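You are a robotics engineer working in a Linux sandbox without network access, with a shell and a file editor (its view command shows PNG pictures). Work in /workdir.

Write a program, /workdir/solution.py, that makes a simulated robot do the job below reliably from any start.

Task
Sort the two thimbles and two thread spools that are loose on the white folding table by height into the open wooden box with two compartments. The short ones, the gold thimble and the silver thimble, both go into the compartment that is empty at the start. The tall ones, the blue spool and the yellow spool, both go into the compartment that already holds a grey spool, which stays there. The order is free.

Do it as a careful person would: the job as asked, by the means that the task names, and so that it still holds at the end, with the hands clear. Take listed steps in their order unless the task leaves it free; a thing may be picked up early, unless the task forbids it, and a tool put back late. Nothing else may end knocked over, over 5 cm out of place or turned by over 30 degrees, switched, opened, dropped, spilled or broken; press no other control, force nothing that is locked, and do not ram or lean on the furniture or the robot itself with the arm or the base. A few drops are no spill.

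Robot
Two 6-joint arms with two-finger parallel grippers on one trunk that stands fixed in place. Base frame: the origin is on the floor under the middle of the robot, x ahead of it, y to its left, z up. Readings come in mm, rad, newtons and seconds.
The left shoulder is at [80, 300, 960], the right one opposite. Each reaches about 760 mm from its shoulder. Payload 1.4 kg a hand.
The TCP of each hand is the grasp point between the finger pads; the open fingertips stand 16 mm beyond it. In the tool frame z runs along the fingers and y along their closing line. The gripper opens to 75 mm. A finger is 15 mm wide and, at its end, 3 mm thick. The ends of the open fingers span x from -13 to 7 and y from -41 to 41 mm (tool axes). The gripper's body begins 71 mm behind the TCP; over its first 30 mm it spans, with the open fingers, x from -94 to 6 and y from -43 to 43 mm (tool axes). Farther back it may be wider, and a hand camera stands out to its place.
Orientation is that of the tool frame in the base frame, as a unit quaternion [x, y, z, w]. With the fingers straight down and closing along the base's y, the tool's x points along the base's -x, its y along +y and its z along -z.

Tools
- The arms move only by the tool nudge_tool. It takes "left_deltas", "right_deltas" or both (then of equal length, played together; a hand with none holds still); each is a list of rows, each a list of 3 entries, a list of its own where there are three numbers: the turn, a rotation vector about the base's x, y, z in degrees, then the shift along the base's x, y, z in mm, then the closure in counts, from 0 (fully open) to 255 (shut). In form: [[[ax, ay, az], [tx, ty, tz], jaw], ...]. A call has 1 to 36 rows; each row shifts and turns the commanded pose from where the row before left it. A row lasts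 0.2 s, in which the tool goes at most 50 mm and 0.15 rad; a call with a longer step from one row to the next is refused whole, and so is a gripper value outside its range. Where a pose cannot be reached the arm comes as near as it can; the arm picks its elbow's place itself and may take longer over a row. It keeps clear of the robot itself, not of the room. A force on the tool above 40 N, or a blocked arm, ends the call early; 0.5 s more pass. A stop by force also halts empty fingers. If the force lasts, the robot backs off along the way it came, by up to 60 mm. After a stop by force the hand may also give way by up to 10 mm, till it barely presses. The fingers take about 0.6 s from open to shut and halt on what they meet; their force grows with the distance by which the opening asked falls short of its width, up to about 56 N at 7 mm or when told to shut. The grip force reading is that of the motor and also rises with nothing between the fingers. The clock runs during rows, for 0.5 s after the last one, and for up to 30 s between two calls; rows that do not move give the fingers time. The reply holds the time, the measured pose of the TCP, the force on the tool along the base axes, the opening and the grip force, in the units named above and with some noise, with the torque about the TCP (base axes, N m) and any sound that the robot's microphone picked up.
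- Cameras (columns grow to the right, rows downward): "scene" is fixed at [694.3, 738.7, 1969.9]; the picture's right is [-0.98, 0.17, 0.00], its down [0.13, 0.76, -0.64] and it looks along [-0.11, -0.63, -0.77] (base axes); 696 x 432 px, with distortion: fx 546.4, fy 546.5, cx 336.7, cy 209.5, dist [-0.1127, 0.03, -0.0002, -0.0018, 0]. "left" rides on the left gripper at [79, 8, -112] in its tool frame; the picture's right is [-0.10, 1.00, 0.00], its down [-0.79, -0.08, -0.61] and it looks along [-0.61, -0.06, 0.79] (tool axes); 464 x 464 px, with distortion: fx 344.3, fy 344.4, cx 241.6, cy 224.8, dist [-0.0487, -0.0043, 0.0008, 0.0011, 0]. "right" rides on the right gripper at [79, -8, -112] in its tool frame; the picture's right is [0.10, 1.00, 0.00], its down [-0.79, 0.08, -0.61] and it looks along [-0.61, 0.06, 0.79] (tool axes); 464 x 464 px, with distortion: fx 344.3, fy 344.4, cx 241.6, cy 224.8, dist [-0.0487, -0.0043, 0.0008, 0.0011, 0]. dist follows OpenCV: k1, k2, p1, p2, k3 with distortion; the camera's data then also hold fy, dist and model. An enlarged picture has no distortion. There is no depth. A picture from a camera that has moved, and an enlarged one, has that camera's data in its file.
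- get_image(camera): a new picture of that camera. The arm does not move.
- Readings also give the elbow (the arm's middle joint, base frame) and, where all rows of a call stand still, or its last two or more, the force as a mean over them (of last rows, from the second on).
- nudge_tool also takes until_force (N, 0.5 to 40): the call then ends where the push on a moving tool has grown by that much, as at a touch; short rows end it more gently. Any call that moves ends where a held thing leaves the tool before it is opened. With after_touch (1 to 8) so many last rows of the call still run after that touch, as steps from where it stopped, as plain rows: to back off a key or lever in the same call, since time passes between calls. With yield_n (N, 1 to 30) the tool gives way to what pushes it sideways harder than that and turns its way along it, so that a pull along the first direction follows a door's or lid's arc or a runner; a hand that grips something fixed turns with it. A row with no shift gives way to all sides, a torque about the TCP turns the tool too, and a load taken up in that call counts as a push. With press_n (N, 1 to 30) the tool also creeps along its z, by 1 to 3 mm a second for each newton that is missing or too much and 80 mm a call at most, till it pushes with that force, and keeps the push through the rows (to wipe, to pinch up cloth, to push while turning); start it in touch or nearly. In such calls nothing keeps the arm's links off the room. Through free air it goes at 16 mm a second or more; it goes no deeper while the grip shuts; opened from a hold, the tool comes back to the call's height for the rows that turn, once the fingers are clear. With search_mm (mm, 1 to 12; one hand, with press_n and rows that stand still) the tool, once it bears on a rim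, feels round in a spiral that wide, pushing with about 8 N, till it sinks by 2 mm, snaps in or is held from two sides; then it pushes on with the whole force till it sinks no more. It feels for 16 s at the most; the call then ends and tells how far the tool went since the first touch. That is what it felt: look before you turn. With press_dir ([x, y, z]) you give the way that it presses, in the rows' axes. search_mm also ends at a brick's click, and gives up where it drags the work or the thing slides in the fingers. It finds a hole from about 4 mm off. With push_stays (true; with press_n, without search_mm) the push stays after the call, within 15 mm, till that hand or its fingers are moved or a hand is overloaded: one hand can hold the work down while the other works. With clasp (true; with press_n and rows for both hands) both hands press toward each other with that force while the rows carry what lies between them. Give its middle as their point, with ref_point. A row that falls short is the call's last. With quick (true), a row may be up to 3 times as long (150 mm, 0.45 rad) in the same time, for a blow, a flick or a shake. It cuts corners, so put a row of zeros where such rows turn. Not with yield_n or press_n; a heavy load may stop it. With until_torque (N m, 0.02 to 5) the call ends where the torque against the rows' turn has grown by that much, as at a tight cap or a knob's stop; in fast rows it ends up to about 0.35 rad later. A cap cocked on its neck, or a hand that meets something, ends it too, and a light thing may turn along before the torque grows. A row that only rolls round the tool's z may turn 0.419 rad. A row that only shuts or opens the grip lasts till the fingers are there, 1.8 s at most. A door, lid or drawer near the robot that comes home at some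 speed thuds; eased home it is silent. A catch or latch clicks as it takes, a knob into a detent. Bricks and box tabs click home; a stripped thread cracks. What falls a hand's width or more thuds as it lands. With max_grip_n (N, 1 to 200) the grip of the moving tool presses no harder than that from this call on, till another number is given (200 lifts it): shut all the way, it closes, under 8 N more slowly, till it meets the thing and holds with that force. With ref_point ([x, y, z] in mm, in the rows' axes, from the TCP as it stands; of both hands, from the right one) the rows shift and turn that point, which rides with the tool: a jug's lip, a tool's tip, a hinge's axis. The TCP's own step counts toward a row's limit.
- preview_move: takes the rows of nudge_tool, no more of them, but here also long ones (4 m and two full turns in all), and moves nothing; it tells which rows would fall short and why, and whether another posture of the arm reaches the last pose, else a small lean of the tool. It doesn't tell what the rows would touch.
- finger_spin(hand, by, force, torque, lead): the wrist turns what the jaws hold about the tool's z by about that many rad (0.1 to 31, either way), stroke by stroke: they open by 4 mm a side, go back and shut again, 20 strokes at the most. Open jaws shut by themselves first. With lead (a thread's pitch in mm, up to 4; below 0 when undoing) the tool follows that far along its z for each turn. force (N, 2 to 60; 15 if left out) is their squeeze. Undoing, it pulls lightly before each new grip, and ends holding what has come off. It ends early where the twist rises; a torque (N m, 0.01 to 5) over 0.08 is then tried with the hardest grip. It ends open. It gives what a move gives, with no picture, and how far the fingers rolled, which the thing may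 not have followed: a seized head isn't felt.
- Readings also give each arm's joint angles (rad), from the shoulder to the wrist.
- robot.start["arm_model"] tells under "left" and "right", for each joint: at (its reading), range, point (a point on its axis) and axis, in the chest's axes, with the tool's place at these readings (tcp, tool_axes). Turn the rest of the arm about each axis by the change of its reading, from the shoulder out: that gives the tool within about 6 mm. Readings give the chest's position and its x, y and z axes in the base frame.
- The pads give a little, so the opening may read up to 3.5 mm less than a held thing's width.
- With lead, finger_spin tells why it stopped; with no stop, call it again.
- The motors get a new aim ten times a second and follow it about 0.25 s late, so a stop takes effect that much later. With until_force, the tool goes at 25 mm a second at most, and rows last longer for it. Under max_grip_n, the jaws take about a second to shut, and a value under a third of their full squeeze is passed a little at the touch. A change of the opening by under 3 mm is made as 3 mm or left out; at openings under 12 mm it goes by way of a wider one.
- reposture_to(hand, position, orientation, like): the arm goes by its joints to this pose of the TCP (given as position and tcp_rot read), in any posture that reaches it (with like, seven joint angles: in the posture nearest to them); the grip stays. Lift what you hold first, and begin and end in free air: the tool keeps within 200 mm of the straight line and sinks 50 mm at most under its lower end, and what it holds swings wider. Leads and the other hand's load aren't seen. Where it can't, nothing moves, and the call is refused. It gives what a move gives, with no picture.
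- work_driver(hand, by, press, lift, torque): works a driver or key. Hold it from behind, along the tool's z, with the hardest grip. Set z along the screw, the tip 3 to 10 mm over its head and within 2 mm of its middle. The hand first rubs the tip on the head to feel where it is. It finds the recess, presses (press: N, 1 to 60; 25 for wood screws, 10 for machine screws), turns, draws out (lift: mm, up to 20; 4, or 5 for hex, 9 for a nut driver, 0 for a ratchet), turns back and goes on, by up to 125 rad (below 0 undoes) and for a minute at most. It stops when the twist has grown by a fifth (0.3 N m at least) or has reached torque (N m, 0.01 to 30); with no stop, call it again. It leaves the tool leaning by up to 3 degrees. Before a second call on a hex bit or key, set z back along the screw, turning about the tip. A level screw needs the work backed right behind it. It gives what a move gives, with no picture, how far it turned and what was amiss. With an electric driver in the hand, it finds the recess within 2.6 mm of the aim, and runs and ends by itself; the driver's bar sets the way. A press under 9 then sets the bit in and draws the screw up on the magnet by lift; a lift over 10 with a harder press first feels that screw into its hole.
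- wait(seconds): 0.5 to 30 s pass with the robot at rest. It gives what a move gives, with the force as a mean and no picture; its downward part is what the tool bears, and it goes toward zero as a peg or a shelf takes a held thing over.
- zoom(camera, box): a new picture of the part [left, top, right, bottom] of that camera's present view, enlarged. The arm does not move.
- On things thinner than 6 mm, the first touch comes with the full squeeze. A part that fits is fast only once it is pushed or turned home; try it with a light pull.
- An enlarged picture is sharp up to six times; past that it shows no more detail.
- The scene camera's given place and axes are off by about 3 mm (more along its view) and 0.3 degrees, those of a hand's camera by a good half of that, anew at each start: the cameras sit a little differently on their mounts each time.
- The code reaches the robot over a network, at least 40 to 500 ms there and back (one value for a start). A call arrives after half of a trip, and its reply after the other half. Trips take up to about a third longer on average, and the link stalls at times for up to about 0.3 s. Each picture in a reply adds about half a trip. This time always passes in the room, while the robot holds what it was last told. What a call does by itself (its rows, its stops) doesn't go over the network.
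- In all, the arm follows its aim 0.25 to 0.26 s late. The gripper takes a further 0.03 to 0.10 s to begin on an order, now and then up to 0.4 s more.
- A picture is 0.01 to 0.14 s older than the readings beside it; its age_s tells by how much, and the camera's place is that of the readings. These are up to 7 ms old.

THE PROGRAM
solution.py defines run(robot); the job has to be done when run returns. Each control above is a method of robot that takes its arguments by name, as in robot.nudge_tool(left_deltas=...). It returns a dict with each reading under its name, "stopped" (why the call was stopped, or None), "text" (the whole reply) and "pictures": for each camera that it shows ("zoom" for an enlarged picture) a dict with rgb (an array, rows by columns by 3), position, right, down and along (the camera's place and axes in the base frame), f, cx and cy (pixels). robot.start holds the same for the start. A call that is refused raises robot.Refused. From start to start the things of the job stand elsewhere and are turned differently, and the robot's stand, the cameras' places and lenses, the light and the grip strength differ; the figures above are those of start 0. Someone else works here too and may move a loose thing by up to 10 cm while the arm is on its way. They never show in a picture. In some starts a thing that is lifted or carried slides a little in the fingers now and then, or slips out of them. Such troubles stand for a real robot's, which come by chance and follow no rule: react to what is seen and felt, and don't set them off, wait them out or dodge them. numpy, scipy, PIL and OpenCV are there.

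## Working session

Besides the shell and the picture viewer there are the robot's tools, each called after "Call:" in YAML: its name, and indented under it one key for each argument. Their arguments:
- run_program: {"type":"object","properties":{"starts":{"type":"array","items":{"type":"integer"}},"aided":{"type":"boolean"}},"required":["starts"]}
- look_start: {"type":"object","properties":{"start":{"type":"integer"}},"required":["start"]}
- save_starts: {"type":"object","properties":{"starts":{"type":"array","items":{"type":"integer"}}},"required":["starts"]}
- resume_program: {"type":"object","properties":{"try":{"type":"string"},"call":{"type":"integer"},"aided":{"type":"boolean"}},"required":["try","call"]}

Start 0 reads:
t: 0.0
left_position: [397.4, 302.0, 885.4]
left_tcp_rot: [0.001, 1.0, 0.003, 0.001]
left_ft_force: [-1.1, 1.0, 0.8]
left_wrist_torque: [0.01, 0.02, 0.0]
left_grip_width: 75.0
left_grip_force: 0.1
left_joint angles: [-0.003, 0.466, 0.0, 1.627, 1.047, 1.576, -0.005]
left_elbow: [199.1, 299.9, 1196.1]
right_position: [397.5, -301.2, 884.3]
right_tcp_rot: [0.0, 1.0, 0.002, 0.001]
right_ft_force: [-0.9, 0.3, -0.5]
right_wrist_torque: [0.04, 0.01, 0.01]
right_grip_width: 75.0
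right_grip_force: 0.1
right_joint angles: [-0.005, 0.468, 0.0, 1.628, 1.044, 1.567, -0.005]
right_elbow: [199.0, -300.9, 1195.9]
chest position: [-0.0, -0.2, 960.1]
chest axes: [[1.0, 0.0, 0.0], [0.0, 1.0, 0.0], [0.0, 0.0, 1.0]]
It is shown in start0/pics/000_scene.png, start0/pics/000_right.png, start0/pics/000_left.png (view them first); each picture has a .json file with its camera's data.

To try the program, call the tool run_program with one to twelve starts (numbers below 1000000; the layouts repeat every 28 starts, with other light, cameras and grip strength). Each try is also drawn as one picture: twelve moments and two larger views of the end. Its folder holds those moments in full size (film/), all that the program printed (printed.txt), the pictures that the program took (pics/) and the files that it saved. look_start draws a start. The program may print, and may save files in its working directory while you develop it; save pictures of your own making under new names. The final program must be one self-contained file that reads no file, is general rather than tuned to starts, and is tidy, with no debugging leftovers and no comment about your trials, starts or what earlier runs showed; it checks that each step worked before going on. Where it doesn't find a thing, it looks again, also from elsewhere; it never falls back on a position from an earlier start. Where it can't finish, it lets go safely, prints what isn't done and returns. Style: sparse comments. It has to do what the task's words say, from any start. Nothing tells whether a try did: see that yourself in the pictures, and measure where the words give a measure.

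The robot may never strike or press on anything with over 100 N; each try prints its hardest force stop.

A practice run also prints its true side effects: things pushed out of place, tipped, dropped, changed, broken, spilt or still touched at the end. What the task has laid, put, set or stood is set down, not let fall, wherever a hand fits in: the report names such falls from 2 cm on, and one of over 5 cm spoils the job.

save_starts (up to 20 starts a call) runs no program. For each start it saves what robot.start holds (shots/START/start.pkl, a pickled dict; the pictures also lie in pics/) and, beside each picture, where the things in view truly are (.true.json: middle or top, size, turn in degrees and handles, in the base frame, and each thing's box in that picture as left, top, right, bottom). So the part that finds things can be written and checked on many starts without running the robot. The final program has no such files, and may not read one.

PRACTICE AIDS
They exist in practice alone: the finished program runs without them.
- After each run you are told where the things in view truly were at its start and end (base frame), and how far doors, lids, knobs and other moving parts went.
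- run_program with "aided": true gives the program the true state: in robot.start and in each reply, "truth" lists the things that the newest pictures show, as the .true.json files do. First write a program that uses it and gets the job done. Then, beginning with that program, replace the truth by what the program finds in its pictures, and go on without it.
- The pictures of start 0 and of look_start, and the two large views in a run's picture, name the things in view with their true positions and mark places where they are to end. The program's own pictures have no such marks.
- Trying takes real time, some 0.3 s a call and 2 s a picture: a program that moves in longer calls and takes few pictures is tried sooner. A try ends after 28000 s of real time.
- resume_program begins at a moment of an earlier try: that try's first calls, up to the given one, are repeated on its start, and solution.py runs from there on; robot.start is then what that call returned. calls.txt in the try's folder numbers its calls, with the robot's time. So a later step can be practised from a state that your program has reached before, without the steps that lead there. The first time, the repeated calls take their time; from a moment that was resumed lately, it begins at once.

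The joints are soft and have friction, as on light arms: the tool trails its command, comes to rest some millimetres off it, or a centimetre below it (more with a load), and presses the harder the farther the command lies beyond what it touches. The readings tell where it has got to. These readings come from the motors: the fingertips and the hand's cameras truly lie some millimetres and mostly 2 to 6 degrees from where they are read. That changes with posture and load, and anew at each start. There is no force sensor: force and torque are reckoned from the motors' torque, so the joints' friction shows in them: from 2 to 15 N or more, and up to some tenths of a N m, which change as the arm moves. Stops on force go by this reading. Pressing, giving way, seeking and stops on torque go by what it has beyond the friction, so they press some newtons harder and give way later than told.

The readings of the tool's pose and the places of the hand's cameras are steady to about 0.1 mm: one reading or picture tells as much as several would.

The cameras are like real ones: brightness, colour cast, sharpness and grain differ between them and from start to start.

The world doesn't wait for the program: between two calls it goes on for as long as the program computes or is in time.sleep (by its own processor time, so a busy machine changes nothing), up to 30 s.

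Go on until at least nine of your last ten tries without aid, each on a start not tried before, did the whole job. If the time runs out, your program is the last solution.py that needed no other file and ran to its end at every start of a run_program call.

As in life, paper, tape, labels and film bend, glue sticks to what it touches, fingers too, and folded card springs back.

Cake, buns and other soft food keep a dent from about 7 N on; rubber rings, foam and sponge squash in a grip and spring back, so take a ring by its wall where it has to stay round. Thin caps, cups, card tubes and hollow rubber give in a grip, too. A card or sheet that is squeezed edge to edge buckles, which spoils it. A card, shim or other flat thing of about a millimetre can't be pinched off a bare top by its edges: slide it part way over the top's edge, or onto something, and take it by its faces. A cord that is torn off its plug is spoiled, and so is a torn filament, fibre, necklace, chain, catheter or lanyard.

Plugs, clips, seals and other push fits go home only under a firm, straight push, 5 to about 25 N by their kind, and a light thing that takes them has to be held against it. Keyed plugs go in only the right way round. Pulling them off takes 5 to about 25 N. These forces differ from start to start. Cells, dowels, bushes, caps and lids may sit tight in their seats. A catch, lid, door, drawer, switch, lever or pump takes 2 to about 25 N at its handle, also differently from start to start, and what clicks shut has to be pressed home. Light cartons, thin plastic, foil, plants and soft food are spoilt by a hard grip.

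```bash
cd /workdir; ls -laR . | head -50; cat start0/pics/*.json; nproc; python3 -c "import cv2, numpy, scipy; print(cv2.__version__, numpy.__version__, scipy.__version__)"; pip list 2>/dev/null
```

```text
.:
total 16
drwxr-xr-x  4 agent agent 4096 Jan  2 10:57 .
drwxr-xr-x 22 root  root  4096 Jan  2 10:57 ..
drwxr-xr-x  2 agent agent 4096 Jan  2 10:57 pics
drwxr-xr-x  3 agent agent 4096 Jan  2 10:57 start0

./pics:
total 8
drwxr-xr-x 2 agent agent 4096 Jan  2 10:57 .
drwxr-xr-x 4 agent agent 4096 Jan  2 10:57 ..

./start0:
total 12
drwxr-xr-x 3 agent agent 4096 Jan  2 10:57 .
drwxr-xr-x 4 agent agent 4096 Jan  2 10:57 ..
drwxr-xr-x 2 agent agent 4096 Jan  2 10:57 pics

./start0/pics:
total 932
drwxr-xr-x 2 agent agent   4096 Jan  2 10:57 .
drwxr-xr-x 3 agent agent   4096 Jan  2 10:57 ..
-rw-r--r-- 1 agent agent    274 Jan  1  1970 000_left.json
-rw-r--r-- 1 agent agent 251360 Jan  1  1970 000_left.png
-rw-r--r-- 1 agent agent    275 Jan  1  1970 000_right.json
-rw-r--r-- 1 agent agent 262725 Jan  1  1970 000_right.png
-rw-r--r-- 1 agent agent    273 Jan  1  1970 000_scene.json
-rw-r--r-- 1 agent agent 411536 Jan  1  1970 000_scene.png
{"position": [319.1, 309.7, 998.3], "right": [0.0984, 0.9951, 0.0054], "down": [0.7852, -0.0809, 0.614], "along": [0.6115, -0.0563, -0.7893], "f": 344.3, "cx": 241.6, "cy": 224.8, "fy": 344.4, "dist": [-0.0487, -0.0043, 0.0008, 0.0011, 0], "model": "radial", "age_s": 0.037}{"position": [318.4, -309.0, 997.2], "right": [-0.0982, 0.9951, 0.0037], "down": [0.7856, 0.0752, 0.6141], "along": [0.6109, 0.0632, -0.7892], "f": 344.3, "cx": 241.6, "cy": 224.8, "fy": 344.4, "dist": [-0.0487, -0.0043, 0.0008, 0.0011, 0], "model": "radial", "age_s": 0.036}{"position": [694.3, 738.7, 1969.9], "right": [-0.9846, 0.1746, 0.0], "down": [0.1342, 0.757, -0.6395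], "along": [-0.1117, -0.6297, -0.7688], "f": 546.4, "cx": 336.7, "cy": 209.5, "fy": 546.5, "dist": [-0.1127, 0.03, -0.0002, -0.0018, 0], "model": "radial", "age_s": 0.021}2
4.12.0 2.3.5 1.16.1
```

View /workdir/start0/pics/000_scene.png

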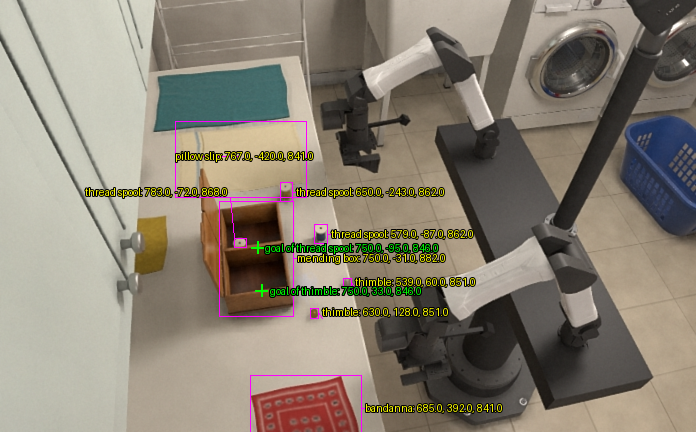

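View /workdir/start0/pics/000_right.png

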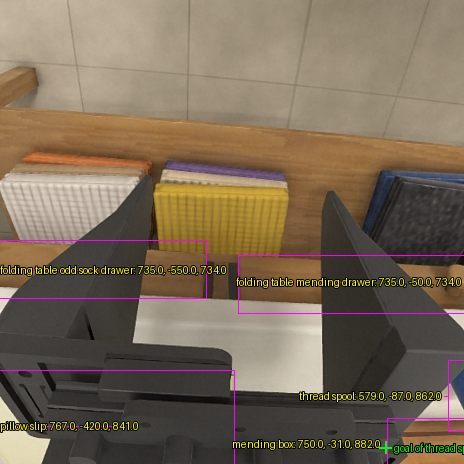

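View /workdir/start0/pics/000_left.png

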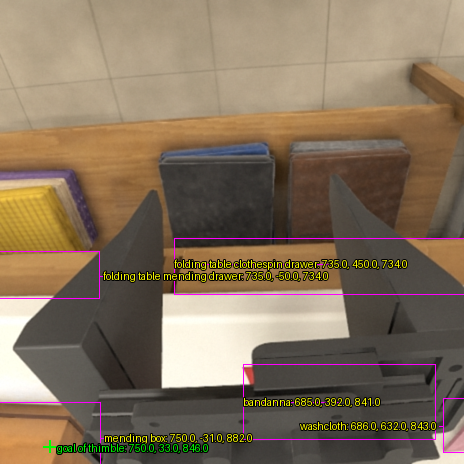

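Call:
save_starts:
  starts: [0,1,2,3,4,5,6,7,8,9,10,11,12,13,14,15,16,17,18,19]

```text
shots/0: start.pkl, pics/000_scene.true.json, pics/000_right.true.json, pics/000_left.true.json
shots/1: start.pkl, pics/000_scene.true.json, pics/000_right.true.json, pics/000_left.true.json
shots/2: start.pkl, pics/000_scene.true.json, pics/000_right.true.json, pics/000_left.true.json
shots/3: start.pkl, pics/000_scene.true.json, pics/000_right.true.json, pics/000_left.true.json
shots/4: start.pkl, pics/000_scene.true.json, pics/000_right.true.json, pics/000_left.true.json
shots/5: start.pkl, pics/000_scene.true.json, pics/000_right.true.json, pics/000_left.true.json
shots/6: start.pkl, pics/000_scene.true.json, pics/000_right.true.json, pics/000_left.true.json
shots/7: start.pkl, pics/000_scene.true.json, pics/000_right.true.json, pics/000_left.true.json
shots/8: start.pkl, pics/000_scene.true.json, pics/000_right.true.json, pics/000_left.true.json
shots/9: start.pkl, pics/000_scene.true.json, pics/000_right.true.json, pics/000_left.true.json
shots/10: start.pkl, pics/000_scene.true.json, pics/000_right.true.json, pics/000_left.true.json
shots/11: start.pkl, pics/000_scene.true.json, pics/000_right.true.json, pics/000_left.true.json
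shots/12: start.pkl, pics/000_scene.true.json, pics/000_right.true.json, pics/000_left.true.json
shots/13: start.pkl, pics/000_scene.true.json, pics/000_right.true.json, pics/000_left.true.json
shots/14: start.pkl, pics/000_scene.true.json, pics/000_right.true.json, pics/000_left.true.json
shots/15: start.pkl, pics/000_scene.true.json, pics/000_right.true.json, pics/000_left.true.json
shots/16: start.pkl, pics/000_scene.true.json, pics/000_right.true.json, pics/000_left.true.json
shots/17: start.pkl, pics/000_scene.true.json, pics/000_right.true.json, pics/000_left.true.json
shots/18: start.pkl, pics/000_scene.true.json, pics/000_right.true.json, pics/000_left.true.json
shots/19: start.pkl, pics/000_scene.true.json, pics/000_right.true.json, pics/000_left.true.json
```

```bash
cd /workdir; ls -R shots | head -30; cat shots/0/pics/*scene*.true.json; python3 -c "
import pickle
d=pickle.load(open('shots/0/start.pkl','rb'))
for k,v in d.items():
    if k!='pictures': print(k, v)
    else:
        for c,p in v.items(): print(c, {a:(b.shape if a=='rgb' else b) for a,b in p.items()})
"
```

```text
shots:
0
1
10
11
12
13
14
15
16
17
18
19
2
3
4
5
6
7
8
9

shots/0:
pics
start.pkl

shots/0/pics:
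000_left.json
000_left.png
000_left.true.json
{"time_s": 0.0, "things": [{"name": "thimble", "centre": [630.0, 128.0, 851.0], "size": [19.0, 19.0, 22.0], "yaw": -110.0, "tilt": 0, "foot_top_z": [840.0, 862.0], "box": [310, 308, 318, 318]}, {"name": "mending box left half", "top": [750.0, 33.0, 846.0], "size": [104.0, 120.0], "yaw": 90.0}, {"name": "thread spool", "centre": [579.0, -87.0, 862.0], "size": [31.0, 29.0, 44.0], "yaw": -85.0, "tilt": 0, "foot_top_z": [840.0, 884.0], "box": [314, 224, 327, 243]}, {"name": "mending box right half", "top": [750.0, -95.0, 846.0], "size": [104.0, 120.0], "yaw": 90.0}, {"name": "thimble", "centre": [539.0, 60.0, 851.0], "size": [19.0, 19.0, 22.0], "yaw": -54.0, "tilt": 0, "foot_top_z": [840.0, 862.0], "box": [343, 278, 351, 288]}, {"name": "thread spool", "centre": [650.0, -243.0, 862.0], "size": [31.0, 29.0, 44.0], "yaw": 23.0, "tilt": 0, "foot_top_z": [840.0, 884.0], "box": [280, 182, 292, 201]}, {"name": "bandanna", "centre": [685.0, 392.0, 841.0], "corners": [[584.0, 483.0, 841.0], [595.0, 286.0, 841.0], [793.0, 297.0, 841.0], [782.0, 494.0, 841.0]], "top_z": 843.0, "own_corners": [[793.0, 297.0, 841.0], [782.0, 494.0, 841.0], [584.0, 483.0, 841.0], [595.0, 286.0, 841.0]], "lies_open": 1.0, "box": [250, 375, 361, 447]}, {"name": "pillow slip", "centre": [767.0, -420.0, 841.0], "corners": [[591.0, -287.0, 841.0], [588.0, -550.0, 843.0], [951.0, -559.0, 841.0], [953.0, -296.0, 841.0]], "top_z": 843.0, "own_corners": [[951.0, -559.0, 841.0], [953.0, -296.0, 841.0], [591.0, -287.0, 841.0], [588.0, -550.0, 843.0]], "lies_open": 1.0, "box": [175, 121, 306, 197]}, {"name": "folding table clothespin drawer", "centre": [735.0, 450.0, 734.0], "handles": [[549.0, 450.0, 750.0]], "moves": "slides", "axis": [-1.0, 0.0, 0.0], "now": 0.0, "shut_open":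 [0.0, 320.0]}, {"name": "washcloth", "centre": [686.0, 632.0, 843.0], "corners": [[577.0, 524.0, 844.0], [797.0, 518.0, 843.0], [802.0, 736.0, 843.0], [583.0, 742.0, 843.0]], "top_z": 846.0, "own_corners": [[797.0, 518.0, 843.0], [802.0, 736.0, 843.0], [583.0, 742.0, 843.0], [577.0, 524.0, 844.0]], "lies_open": 1.0}, {"name": "mending box", "centre": [750.0, -31.0, 882.0], "size": [260.0, 150.0, 85.0], "yaw": -90.0, "tilt": 0, "foot_top_z": [840.0, 925.0], "box": [219, 201, 293, 316]}, {"name": "folding table odd sock drawer", "centre": [735.0, -550.0, 734.0], "handles": [[549.0, -550.0, 750.0]], "moves": "slides", "axis": [-1.0, 0.0, 0.0], "now": 0.0, "shut_open": [0.0, 320.0]}, {"name": "folding table mending drawer", "centre": [735.0, -50.0, 734.0], "handles": [[549.0, -50.0, 750.0]], "moves": "slides", "axis": [-1.0, 0.0, 0.0], "now": 0.0, "shut_open": [0.0, 320.0]}, {"name": "thread spool", "centre": [783.0, -72.0, 868.0], "size": [31.0, 29.0, 44.0], "yaw": -93.0, "tilt": 0, "foot_top_z": [846.0, 890.0], "box": [234, 238, 246, 247]}]}stopped None
text t: 0.0
left_position: [397.4, 302.0, 885.4]
left_tcp_rot: [0.001, 1.0, 0.003, 0.001]
left_ft_force: [-1.1, 1.0, 0.8]
left_wrist_torque: [0.01, 0.02, 0.0]
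left_grip_width: 75.0
left_grip_force: 0.1
left_joint angles: [-0.003, 0.466, 0.0, 1.627, 1.047, 1.576, -0.005]
left_elbow: [199.1, 299.9, 1196.1]
right_position: [397.5, -301.2, 884.3]
right_tcp_rot: [0.0, 1.0, 0.002, 0.001]
right_ft_force: [-0.9, 0.3, -0.5]
right_wrist_torque: [0.04, 0.01, 0.01]
right_grip_width: 75.0
right_grip_force: 0.1
right_joint angles: [-0.005, 0.468, 0.0, 1.628, 1.044, 1.567, -0.005]
right_elbow: [199.0, -300.9, 1195.9]
chest position: [-0.0, -0.2, 960.1]
chest axes: [[1.0, 0.0, 0.0], [0.0, 1.0, 0.0], [0.0, 0.0, 1.0]]
t 0.0
left_position [397.4, 302.0, 885.4]
left_tcp_rot [0.001, 1.0, 0.003, 0.001]
left_ft_force [-1.1, 1.0, 0.8]
left_wrist_torque [0.01, 0.02, 0.0]
left_grip_width 75.0
left_grip_force 0.1
left_joint angles [-0.003, 0.466, 0.0, 1.627, 1.047, 1.576, -0.005]
left_elbow [199.1, 299.9, 1196.1]
right_position [397.5, -301.2, 884.3]
right_tcp_rot [0.0, 1.0, 0.002, 0.001]
right_ft_force [-0.9, 0.3, -0.5]
right_wrist_torque [0.04, 0.01, 0.01]
right_grip_width 75.0
right_grip_force 0.1
right_joint angles [-0.005, 0.468, 0.0, 1.628, 1.044, 1.567, -0.005]
right_elbow [199.0, -300.9, 1195.9]
chest position [-0.0, -0.2, 960.1]
chest axes [[1.0, 0.0, 0.0], [0.0, 1.0, 0.0], [0.0, 0.0, 1.0]]
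scene {'position': array([ 694.3,  738.7, 1969.9]), 'right': array([-0.9846,  0.1746,  0.    ]), 'down': array([ 0.1342,  0.757 , -0.6395]), 'along': array([-0.1117, -0.6297, -0.7688]), 'f': 546.4, 'cx': 336.7, 'cy': 209.5, 'fy': 546.5, 'dist': array([-0.1127,  0.03  , -0.0002, -0.0018,  0.    ]), 'model': 'radial', 'age_s': 0.021, 'rgb': (432, 696, 3)}
right {'position': array([ 318.4, -309. ,  997.2]), 'right': array([-0.0982,  0.9951,  0.0037]), 'down': array([0.7856, 0.0752, 0.6141]), 'along': array([ 0.6109,  0.0632, -0.7892]), 'f': 344.3, 'cx': 241.6, 'cy': 224.8, 'fy': 344.4, 'dist': array([-0.0487, -0.0043,  0.0008,  0.0011,  0.    ]), 'model': 'radial', 'age_s': 0.036, 'rgb': (464, 464, 3)}
left {'position': array([319.1, 309.7, 998.3]), 'right': array([0.0984, 0.9951, 0.0054]), 'down': array([ 0.7852, -0.0809,  0.614 ]), 'along': array([ 0.6115, -0.0563, -0.7893]), 'f': 344.3, 'cx': 241.6, 'cy': 224.8, 'fy': 344.4, 'dist': array([-0.0487, -0.0043,  0.0008,  0.0011,  0.    ]), 'model': 'radial', 'age_s': 0.037, 'rgb': (464, 464, 3)}
arm_model {'left': {'at': [-0.00349, 0.46565, 0.0, 1.62665, 1.04685, 1.57551, -0.00436], 'range': [[-2.58309, 3.01942], [-1.53589, 2.05949], [0.0, 0.0], [0.03491, 3.05433], [-1.53589, 1.53589], [0.03491, 3.10669], [-2.05949, 2.05949]], 'point': [[60.0, 300.0, -40.9], [80.0, 300.0, 0.0], [80.0, 300.0, 0.0], [198.6, 300.5, 235.9], [440.9, 301.3, 165.8], [480.6, 301.5, 91.9], [441.1, 301.5, 56.5]], 'axis': [[0.0, 0.0, -1.0], [-0.0035, 1.0, 0.0], [0.0, 0.0, 0.0], [-0.0035, 1.0, 0.0], [-0.0035, 1.0, 0.0], [1.0, 0.0035, 0.0024], [-0.0024, -0.0047, 1.0]], 'slides': [False, False, False, False, False, False, False], 'tcp': [397.5, 302.1, -74.6], 'tool_axes': [[-1.0, 0.001, -0.0024], [0.001, 1.0, 0.0047], [0.0024, 0.0047, -1.0]]}, 'right': {'at':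 [-0.00436, 0.46792, 0.0, 1.62892, 1.04283, 1.56748, -0.00454], 'range': [[-2.58309, 3.01942], [-1.53589, 2.05949], [0.0, 0.0], [0.03491, 3.05433], [-1.53589, 1.53589], [0.03491, 3.10669], [-2.05949, 2.05949]], 'point': [[60.0, -300.0, -40.9], [80.0, -300.1, 0.0], [80.0, -300.1, 0.0], [199.1, -300.6, 235.6], [441.1, -301.7, 164.5], [480.7, -301.9, 90.5], [441.3, -301.6, 55.2]], 'axis': [[0.0, 0.0, 1.0], [0.0044, 1.0, 0.0], [0.0, 0.0, 0.0], [0.0044, 1.0, 0.0], [0.0044, 1.0, 0.0], [-1.0, 0.0044, -0.0018], [0.0018, 0.0032, -1.0]], 'slides': [False, False, False, False, False, False, False], 'tcp': [397.5, -301.2, -75.9], 'tool_axes': [[-1.0, -0.0002, -0.0018], [-0.0002, 1.0, 0.0032], [0.0018, 0.0032, -1.0]]}}
```

Call:
save_starts:
  starts: [20,21,22,23,24,25,26,27,28,29,30,31,32,33,34,35,36,37,38,39]

```text
shots/20: start.pkl, pics/000_scene.true.json, pics/000_right.true.json, pics/000_left.true.json
shots/21: start.pkl, pics/000_scene.true.json, pics/000_right.true.json, pics/000_left.true.json
shots/22: start.pkl, pics/000_scene.true.json, pics/000_right.true.json, pics/000_left.true.json
shots/23: start.pkl, pics/000_scene.true.json, pics/000_right.true.json, pics/000_left.true.json
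shots/24: start.pkl, pics/000_scene.true.json, pics/000_right.true.json, pics/000_left.true.json
shots/25: start.pkl, pics/000_scene.true.json, pics/000_right.true.json, pics/000_left.true.json
shots/26: start.pkl, pics/000_scene.true.json, pics/000_right.true.json, pics/000_left.true.json
shots/27: start.pkl, pics/000_scene.true.json, pics/000_right.true.json, pics/000_left.true.json
shots/28: start.pkl, pics/000_scene.true.json, pics/000_right.true.json, pics/000_left.true.json
shots/29: start.pkl, pics/000_scene.true.json, pics/000_right.true.json, pics/000_left.true.json
shots/30: start.pkl, pics/000_scene.true.json, pics/000_right.true.json, pics/000_left.true.json
shots/31: start.pkl, pics/000_scene.true.json, pics/000_right.true.json, pics/000_left.true.json
shots/32: start.pkl, pics/000_scene.true.json, pics/000_right.true.json, pics/000_left.true.json
shots/33: start.pkl, pics/000_scene.true.json, pics/000_right.true.json, pics/000_left.true.json
shots/34: start.pkl, pics/000_scene.true.json, pics/000_right.true.json, pics/000_left.true.json
shots/35: start.pkl, pics/000_scene.true.json, pics/000_right.true.json, pics/000_left.true.json
shots/36: start.pkl, pics/000_scene.true.json, pics/000_right.true.json, pics/000_left.true.json
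shots/37: start.pkl, pics/000_scene.true.json, pics/000_right.true.json, pics/000_left.true.json
shots/38: start.pkl, pics/000_scene.true.json, pics/000_right.true.json, pics/000_left.true.json
shots/39: start.pkl, pics/000_scene.true.json, pics/000_right.true.json, pics/000_left.true.json
```

```bash
cd /workdir; cat > lst.py <<'E'
import json,pickle,sys,os
for s in sorted(map(int,os.listdir('shots'))):
    t=json.load(open(f'shots/{s}/pics/000_scene.true.json'))['things']
    d=pickle.load(open(f'shots/{s}/start.pkl','rb'))
    o=[]
    for x in t:
        n=x['name']
        if n=='thimble': o.append('T%s'%[int(v) for v in x['centre']])
        if n=='thread spool': o.append('S%s'%[int(v) for v in x['centre']])
        if n=='mending box': o.append('B%s y%d %s'%([int(v) for v in x['centre']],x['yaw'],x['size']))
    print(s,' '.join(sorted(o)),'cam',d['pictures']['scene']['position'],d['left_position'])
E
python3 lst.py
python3 -c "
from PIL import Image
import pickle
W=Image.new('RGB',(696*3,432*4))
for i in range(12):
    d=pickle.load(open(f'shots/{i}/start.pkl','rb'))
    W.paste(Image.fromarray(d['pictures']['scene']['rgb']),(696*(i%3),432*(i//3)))
W.save('m0.png')
"
```

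```text
0 B[750, -31, 882] y-90 [260.0, 150.0, 85.0] S[579, -87, 862] S[650, -243, 862] S[783, -72, 868] T[539, 60, 851] T[630, 128, 851] cam [ 694.3  738.7 1969.9] [397.4, 302.0, 885.4]
1 B[700, 48, 882] y-90 [260.0, 150.0, 85.0] S[577, -68, 862] S[658, -117, 862] S[733, 7, 868] T[493, 138, 851] T[627, 209, 851] cam [ 353.5 -445.7 1712.5] [397.0, 296.8, 885.1]
2 B[700, 3, 882] y-90 [260.0, 150.0, 85.0] S[554, -54, 862] S[593, -186, 862] S[733, -38, 868] T[519, 73, 851] T[593, 146, 851] cam [ 657.8  496.  1689.3] [397.9, 297.8, 885.7]
3 B[767, 50, 882] y-90 [260.0, 150.0, 85.0] S[575, -30, 862] S[746, -136, 862] T[609, 82, 851] T[638, 264, 851] cam [ 594.3 -655.7 1567.4] [398.6, 300.4, 884.4]
4 B[744, 50, 882] y-90 [260.0, 150.0, 85.0] S[606, 7, 862] S[727, -208, 862] T[636, 105, 851] T[687, 237, 851] cam [ 243.3  464.5 1668.1] [392.3, 302.9, 888.1]
5 B[700, 91, 882] y-90 [260.0, 150.0, 85.0] S[508, -63, 862] S[668, -105, 862] S[733, 50, 868] T[507, 213, 851] T[630, 304, 851] cam [ 592.1 -600.  1602.1] [397.9, 299.9, 892.5]
6 B[707, 50, 882] y-90 [260.0, 150.0, 85.0] S[554, 32, 862] S[691, -182, 862] T[567, 158, 851] T[606, 312, 851] cam [ 738.8 -558.7 1622.6] [394.0, 297.3, 888.1]
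7 B[668, 100, 882] y-90 [260.0, 150.0, 85.0] S[547, -13, 862] S[573, -116, 862] S[701, 59, 868] T[491, 220, 851] T[592, 258, 851] cam [ 302.9 -502.3 1658.6] [393.7, 298.9, 891.3]
8 B[648, 100, 882] y-90 [260.0, 150.0, 85.0] S[539, -25, 862] S[568, -124, 862] S[681, 59, 868] T[530, 123, 851] T[573, 266, 851] cam [ 255.2  620.5 1997.6] [394.0, 299.9, 889.6]
9 B[662, 50, 882] y-90 [260.0, 150.0, 85.0] S[535, -109, 862] S[642, -136, 862] S[695, 9, 868] T[501, 143, 851] T[565, 270, 851] cam [ 531.5 -968.7 1685.3] [393.5, 300.4, 890.1]
10 B[700, 8, 882] y-90 [260.0, 150.0, 85.0] S[573, -63, 862] S[597, -166, 862] S[733, -33, 868] T[507, 156, 851] T[676, 245, 851] cam [ 545.9 -749.1 1958. ] [398.2, 303.1, 886.7]
11 B[653, 100, 882] y-90 [260.0, 150.0, 85.0] S[500, 55, 862] S[527, -137, 862] S[686, 59, 868] T[495, 261, 851] T[612, 328, 851] cam [ 627.  -556.  1649.4] [399.2, 299.7, 884.6]
12 B[700, 13, 882] y-90 [260.0, 150.0, 85.0] S[534, -63, 862] S[630, -153, 862] S[733, -28, 868] T[534, 151, 851] T[605, 248, 851] cam [ 330.6 -517.5 1654.4] [397.6, 297.0, 884.7]
13 B[777, 100, 882] y-90 [260.0, 150.0, 85.0] S[625, 39, 862] S[685, -116, 862] T[650, 185, 851] T[761, 289, 851] cam [ 471.3  701.2 1516.5] [393.7, 298.8, 885.6]
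14 B[700, -32, 882] y-90 [260.0, 150.0, 85.0] S[566, -51, 862] S[659, -217, 862] S[733, -73, 868] T[491, 140, 851] T[680, 207, 851] cam [ 611.3 -879.5 1821.1] [398.2, 301.8, 885.8]
15 B[700, 105, 882] y-90 [260.0, 150.0, 85.0] S[596, -55, 862] S[680, -150, 862] S[733, 64, 868] T[535, 214, 851] T[617, 284, 851] cam [  74.7 -734.2 1835.7] [394.8, 299.5, 885.9]
16 B[646, 50, 882] y-90 [260.0, 150.0, 85.0] S[499, 33, 862] S[623, -198, 862] S[679, 9, 868] T[539, 86, 851] T[557, 233, 851] cam [ 622.6 -553.  1617.6] [397.3, 300.4, 885.1]
17 B[750, 150, 882] y-90 [260.0, 150.0, 85.0] S[570, 83, 862] S[715, -57, 862] S[783, 109, 868] T[591, 218, 851] T[730, 336, 851] cam [ 674.   720.5 1534.7] [394.3, 299.9, 889.1]
18 S[579, -108, 862] S[732, -234, 862] T[512, 39, 851] T[630, 199, 851] cam [ 326.1  422.2 1733.3] [397.8, 302.4, 885.7]
19 B[642, 0, 882] y-90 [260.0, 150.0, 85.0] S[510, -184, 862] S[577, -212, 862] S[675, -41, 868] T[516, 74, 851] T[534, 212, 851] cam [ 642.3  591.3 1568.6] [398.5, 298.4, 886.2]
20 B[700, 138, 882] y-90 [260.0, 150.0, 85.0] S[565, 72, 862] S[580, -62, 862] S[733, 97, 868] T[538, 230, 851] T[672, 358, 851] cam [ 379.1 -514.5 1684.4] [393.7, 299.9, 893.2]
21 S[506, 30, 862] S[657, -81, 862] T[709, 370, 851] cam [  43.5  825.1 1546.5] [281.9, 578.4, 888.1]
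22 S[586, -32, 862] S[668, -87, 862] T[525, 161, 851] T[670, 210, 851] cam [ 435.6 -679.  1528. ] [397.8, 299.3, 884.8]
23 B[700, 45, 882] y-90 [260.0, 150.0, 85.0] S[533, -108, 862] S[631, -231, 862] T[505, 136, 851] T[564, 222, 851] cam [ 658.3  571.6 1618.1] [396.7, 301.9, 885.7]
24 B[690, 0, 882] y-90 [260.0, 150.0, 85.0] S[556, -114, 862] S[602, -200, 862] S[723, -41, 868] T[575, 156, 851] T[614, 231, 851] cam [ 846.4  771.9 1861.4] [398.3, 297.1, 885.4]
25 B[802, 150, 882] y-90 [260.0, 150.0, 85.0] S[604, 65, 862] S[709, -37, 862] T[556, 238, 851] T[767, 387, 851] cam [ 604.   589.9 1761.7] [399.1, 300.4, 885.7]
26 B[641, 50, 882] y-90 [260.0, 150.0, 85.0] S[514, -51, 862] S[577, -163, 862] S[674, 9, 868] T[529, 189, 851] T[590, 288, 851] cam [ 655.2 -635.6 1531.8] [397.8, 299.2, 883.9]
27 B[662, 100, 882] y-90 [260.0, 150.0, 85.0] S[531, 59, 862] S[588, -161, 862] S[695, 59, 868] T[542, 192, 851] T[608, 325, 851] cam [ 703.4  713.1 1463.7] [398.9, 299.7, 885.3]
28 B[750, -31, 882] y-90 [260.0, 150.0, 85.0] S[579, -87, 862] S[650, -243, 862] T[539, 60, 851] T[630, 128, 851] cam [ 741.4 -616.4 1589.3] [397.4, 300.9, 885.3]
29 B[700, 48, 882] y-90 [260.0, 150.0, 85.0] S[577, -68, 862] S[658, -117, 862] S[733, 7, 868] T[493, 138, 851] T[627, 209, 851] cam [ 499.9 -601.6 1613.2] [397.2, 300.7, 885.4]
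30 B[700, 3, 882] y-90 [260.0, 150.0, 85.0] S[554, -54, 862] S[593, -186, 862] S[733, -38, 868] T[519, 73, 851] T[593, 146, 851] cam [ 603.4 -724.7 1967. ] [398.2, 297.7, 886.3]
31 B[767, 50, 882] y-90 [260.0, 150.0, 85.0] S[575, -30, 862] S[746, -136, 862] T[609, 82, 851] T[638, 264, 851] cam [ 336.2  479.5 1698.2] [398.2, 303.0, 884.1]
32 B[744, 50, 882] y-90 [260.0, 150.0, 85.0] S[606, 7, 862] S[727, -208, 862] T[636, 105, 851] T[687, 237, 851] cam [ 667.5  733.1 1445.4] [393.6, 299.5, 891.5]
33 B[700, 91, 882] y-90 [260.0, 150.0, 85.0] S[508, -63, 862] S[668, -105, 862] S[733, 50, 868] T[507, 213, 851] T[630, 304, 851] cam [ 460.  -564.5 1647.6] [398.0, 297.6, 890.5]
34 B[707, 50, 882] y-90 [260.0, 150.0, 85.0] S[554, 32, 862] S[691, -182, 862] T[567, 158, 851] T[606, 312, 851] cam [ 478.7 -589.2 1618.3] [393.6, 297.5, 887.5]
35 B[668, 100, 882] y-90 [260.0, 150.0, 85.0] S[547, -13, 862] S[573, -116, 862] S[701, 59, 868] T[491, 220, 851] T[592, 258, 851] cam [ 527.8 -642.7 1554.3] [393.5, 299.3, 891.3]
36 B[648, 100, 882] y-90 [260.0, 150.0, 85.0] S[539, -25, 862] S[568, -124, 862] S[681, 59, 868] T[530, 123, 851] T[573, 266, 851] cam [ 668.   641.7 1517.7] [394.1, 303.0, 889.9]
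37 B[662, 50, 882] y-90 [260.0, 150.0, 85.0] S[535, -109, 862] S[642, -136, 862] S[695, 9, 868] T[501, 143, 851] T[565, 270, 851] cam [ 425.3 -753.8 1925.6] [394.4, 299.8, 891.8]
38 B[700, 8, 882] y-90 [260.0, 150.0, 85.0] S[573, -63, 862] S[597, -166, 862] S[733, -33, 868] T[507, 156, 851] T[676, 245, 851] cam [ 578.2 -700.8 1487.7] [398.2, 299.3, 885.8]
39 B[653, 100, 882] y-90 [260.0, 150.0, 85.0] S[500, 55, 862] S[527, -137, 862] S[686, 59, 868] T[495, 261, 851] T[612, 328, 851] cam [ 547.1 -467.2 1728.6] [398.8, 299.1, 885.2]
```

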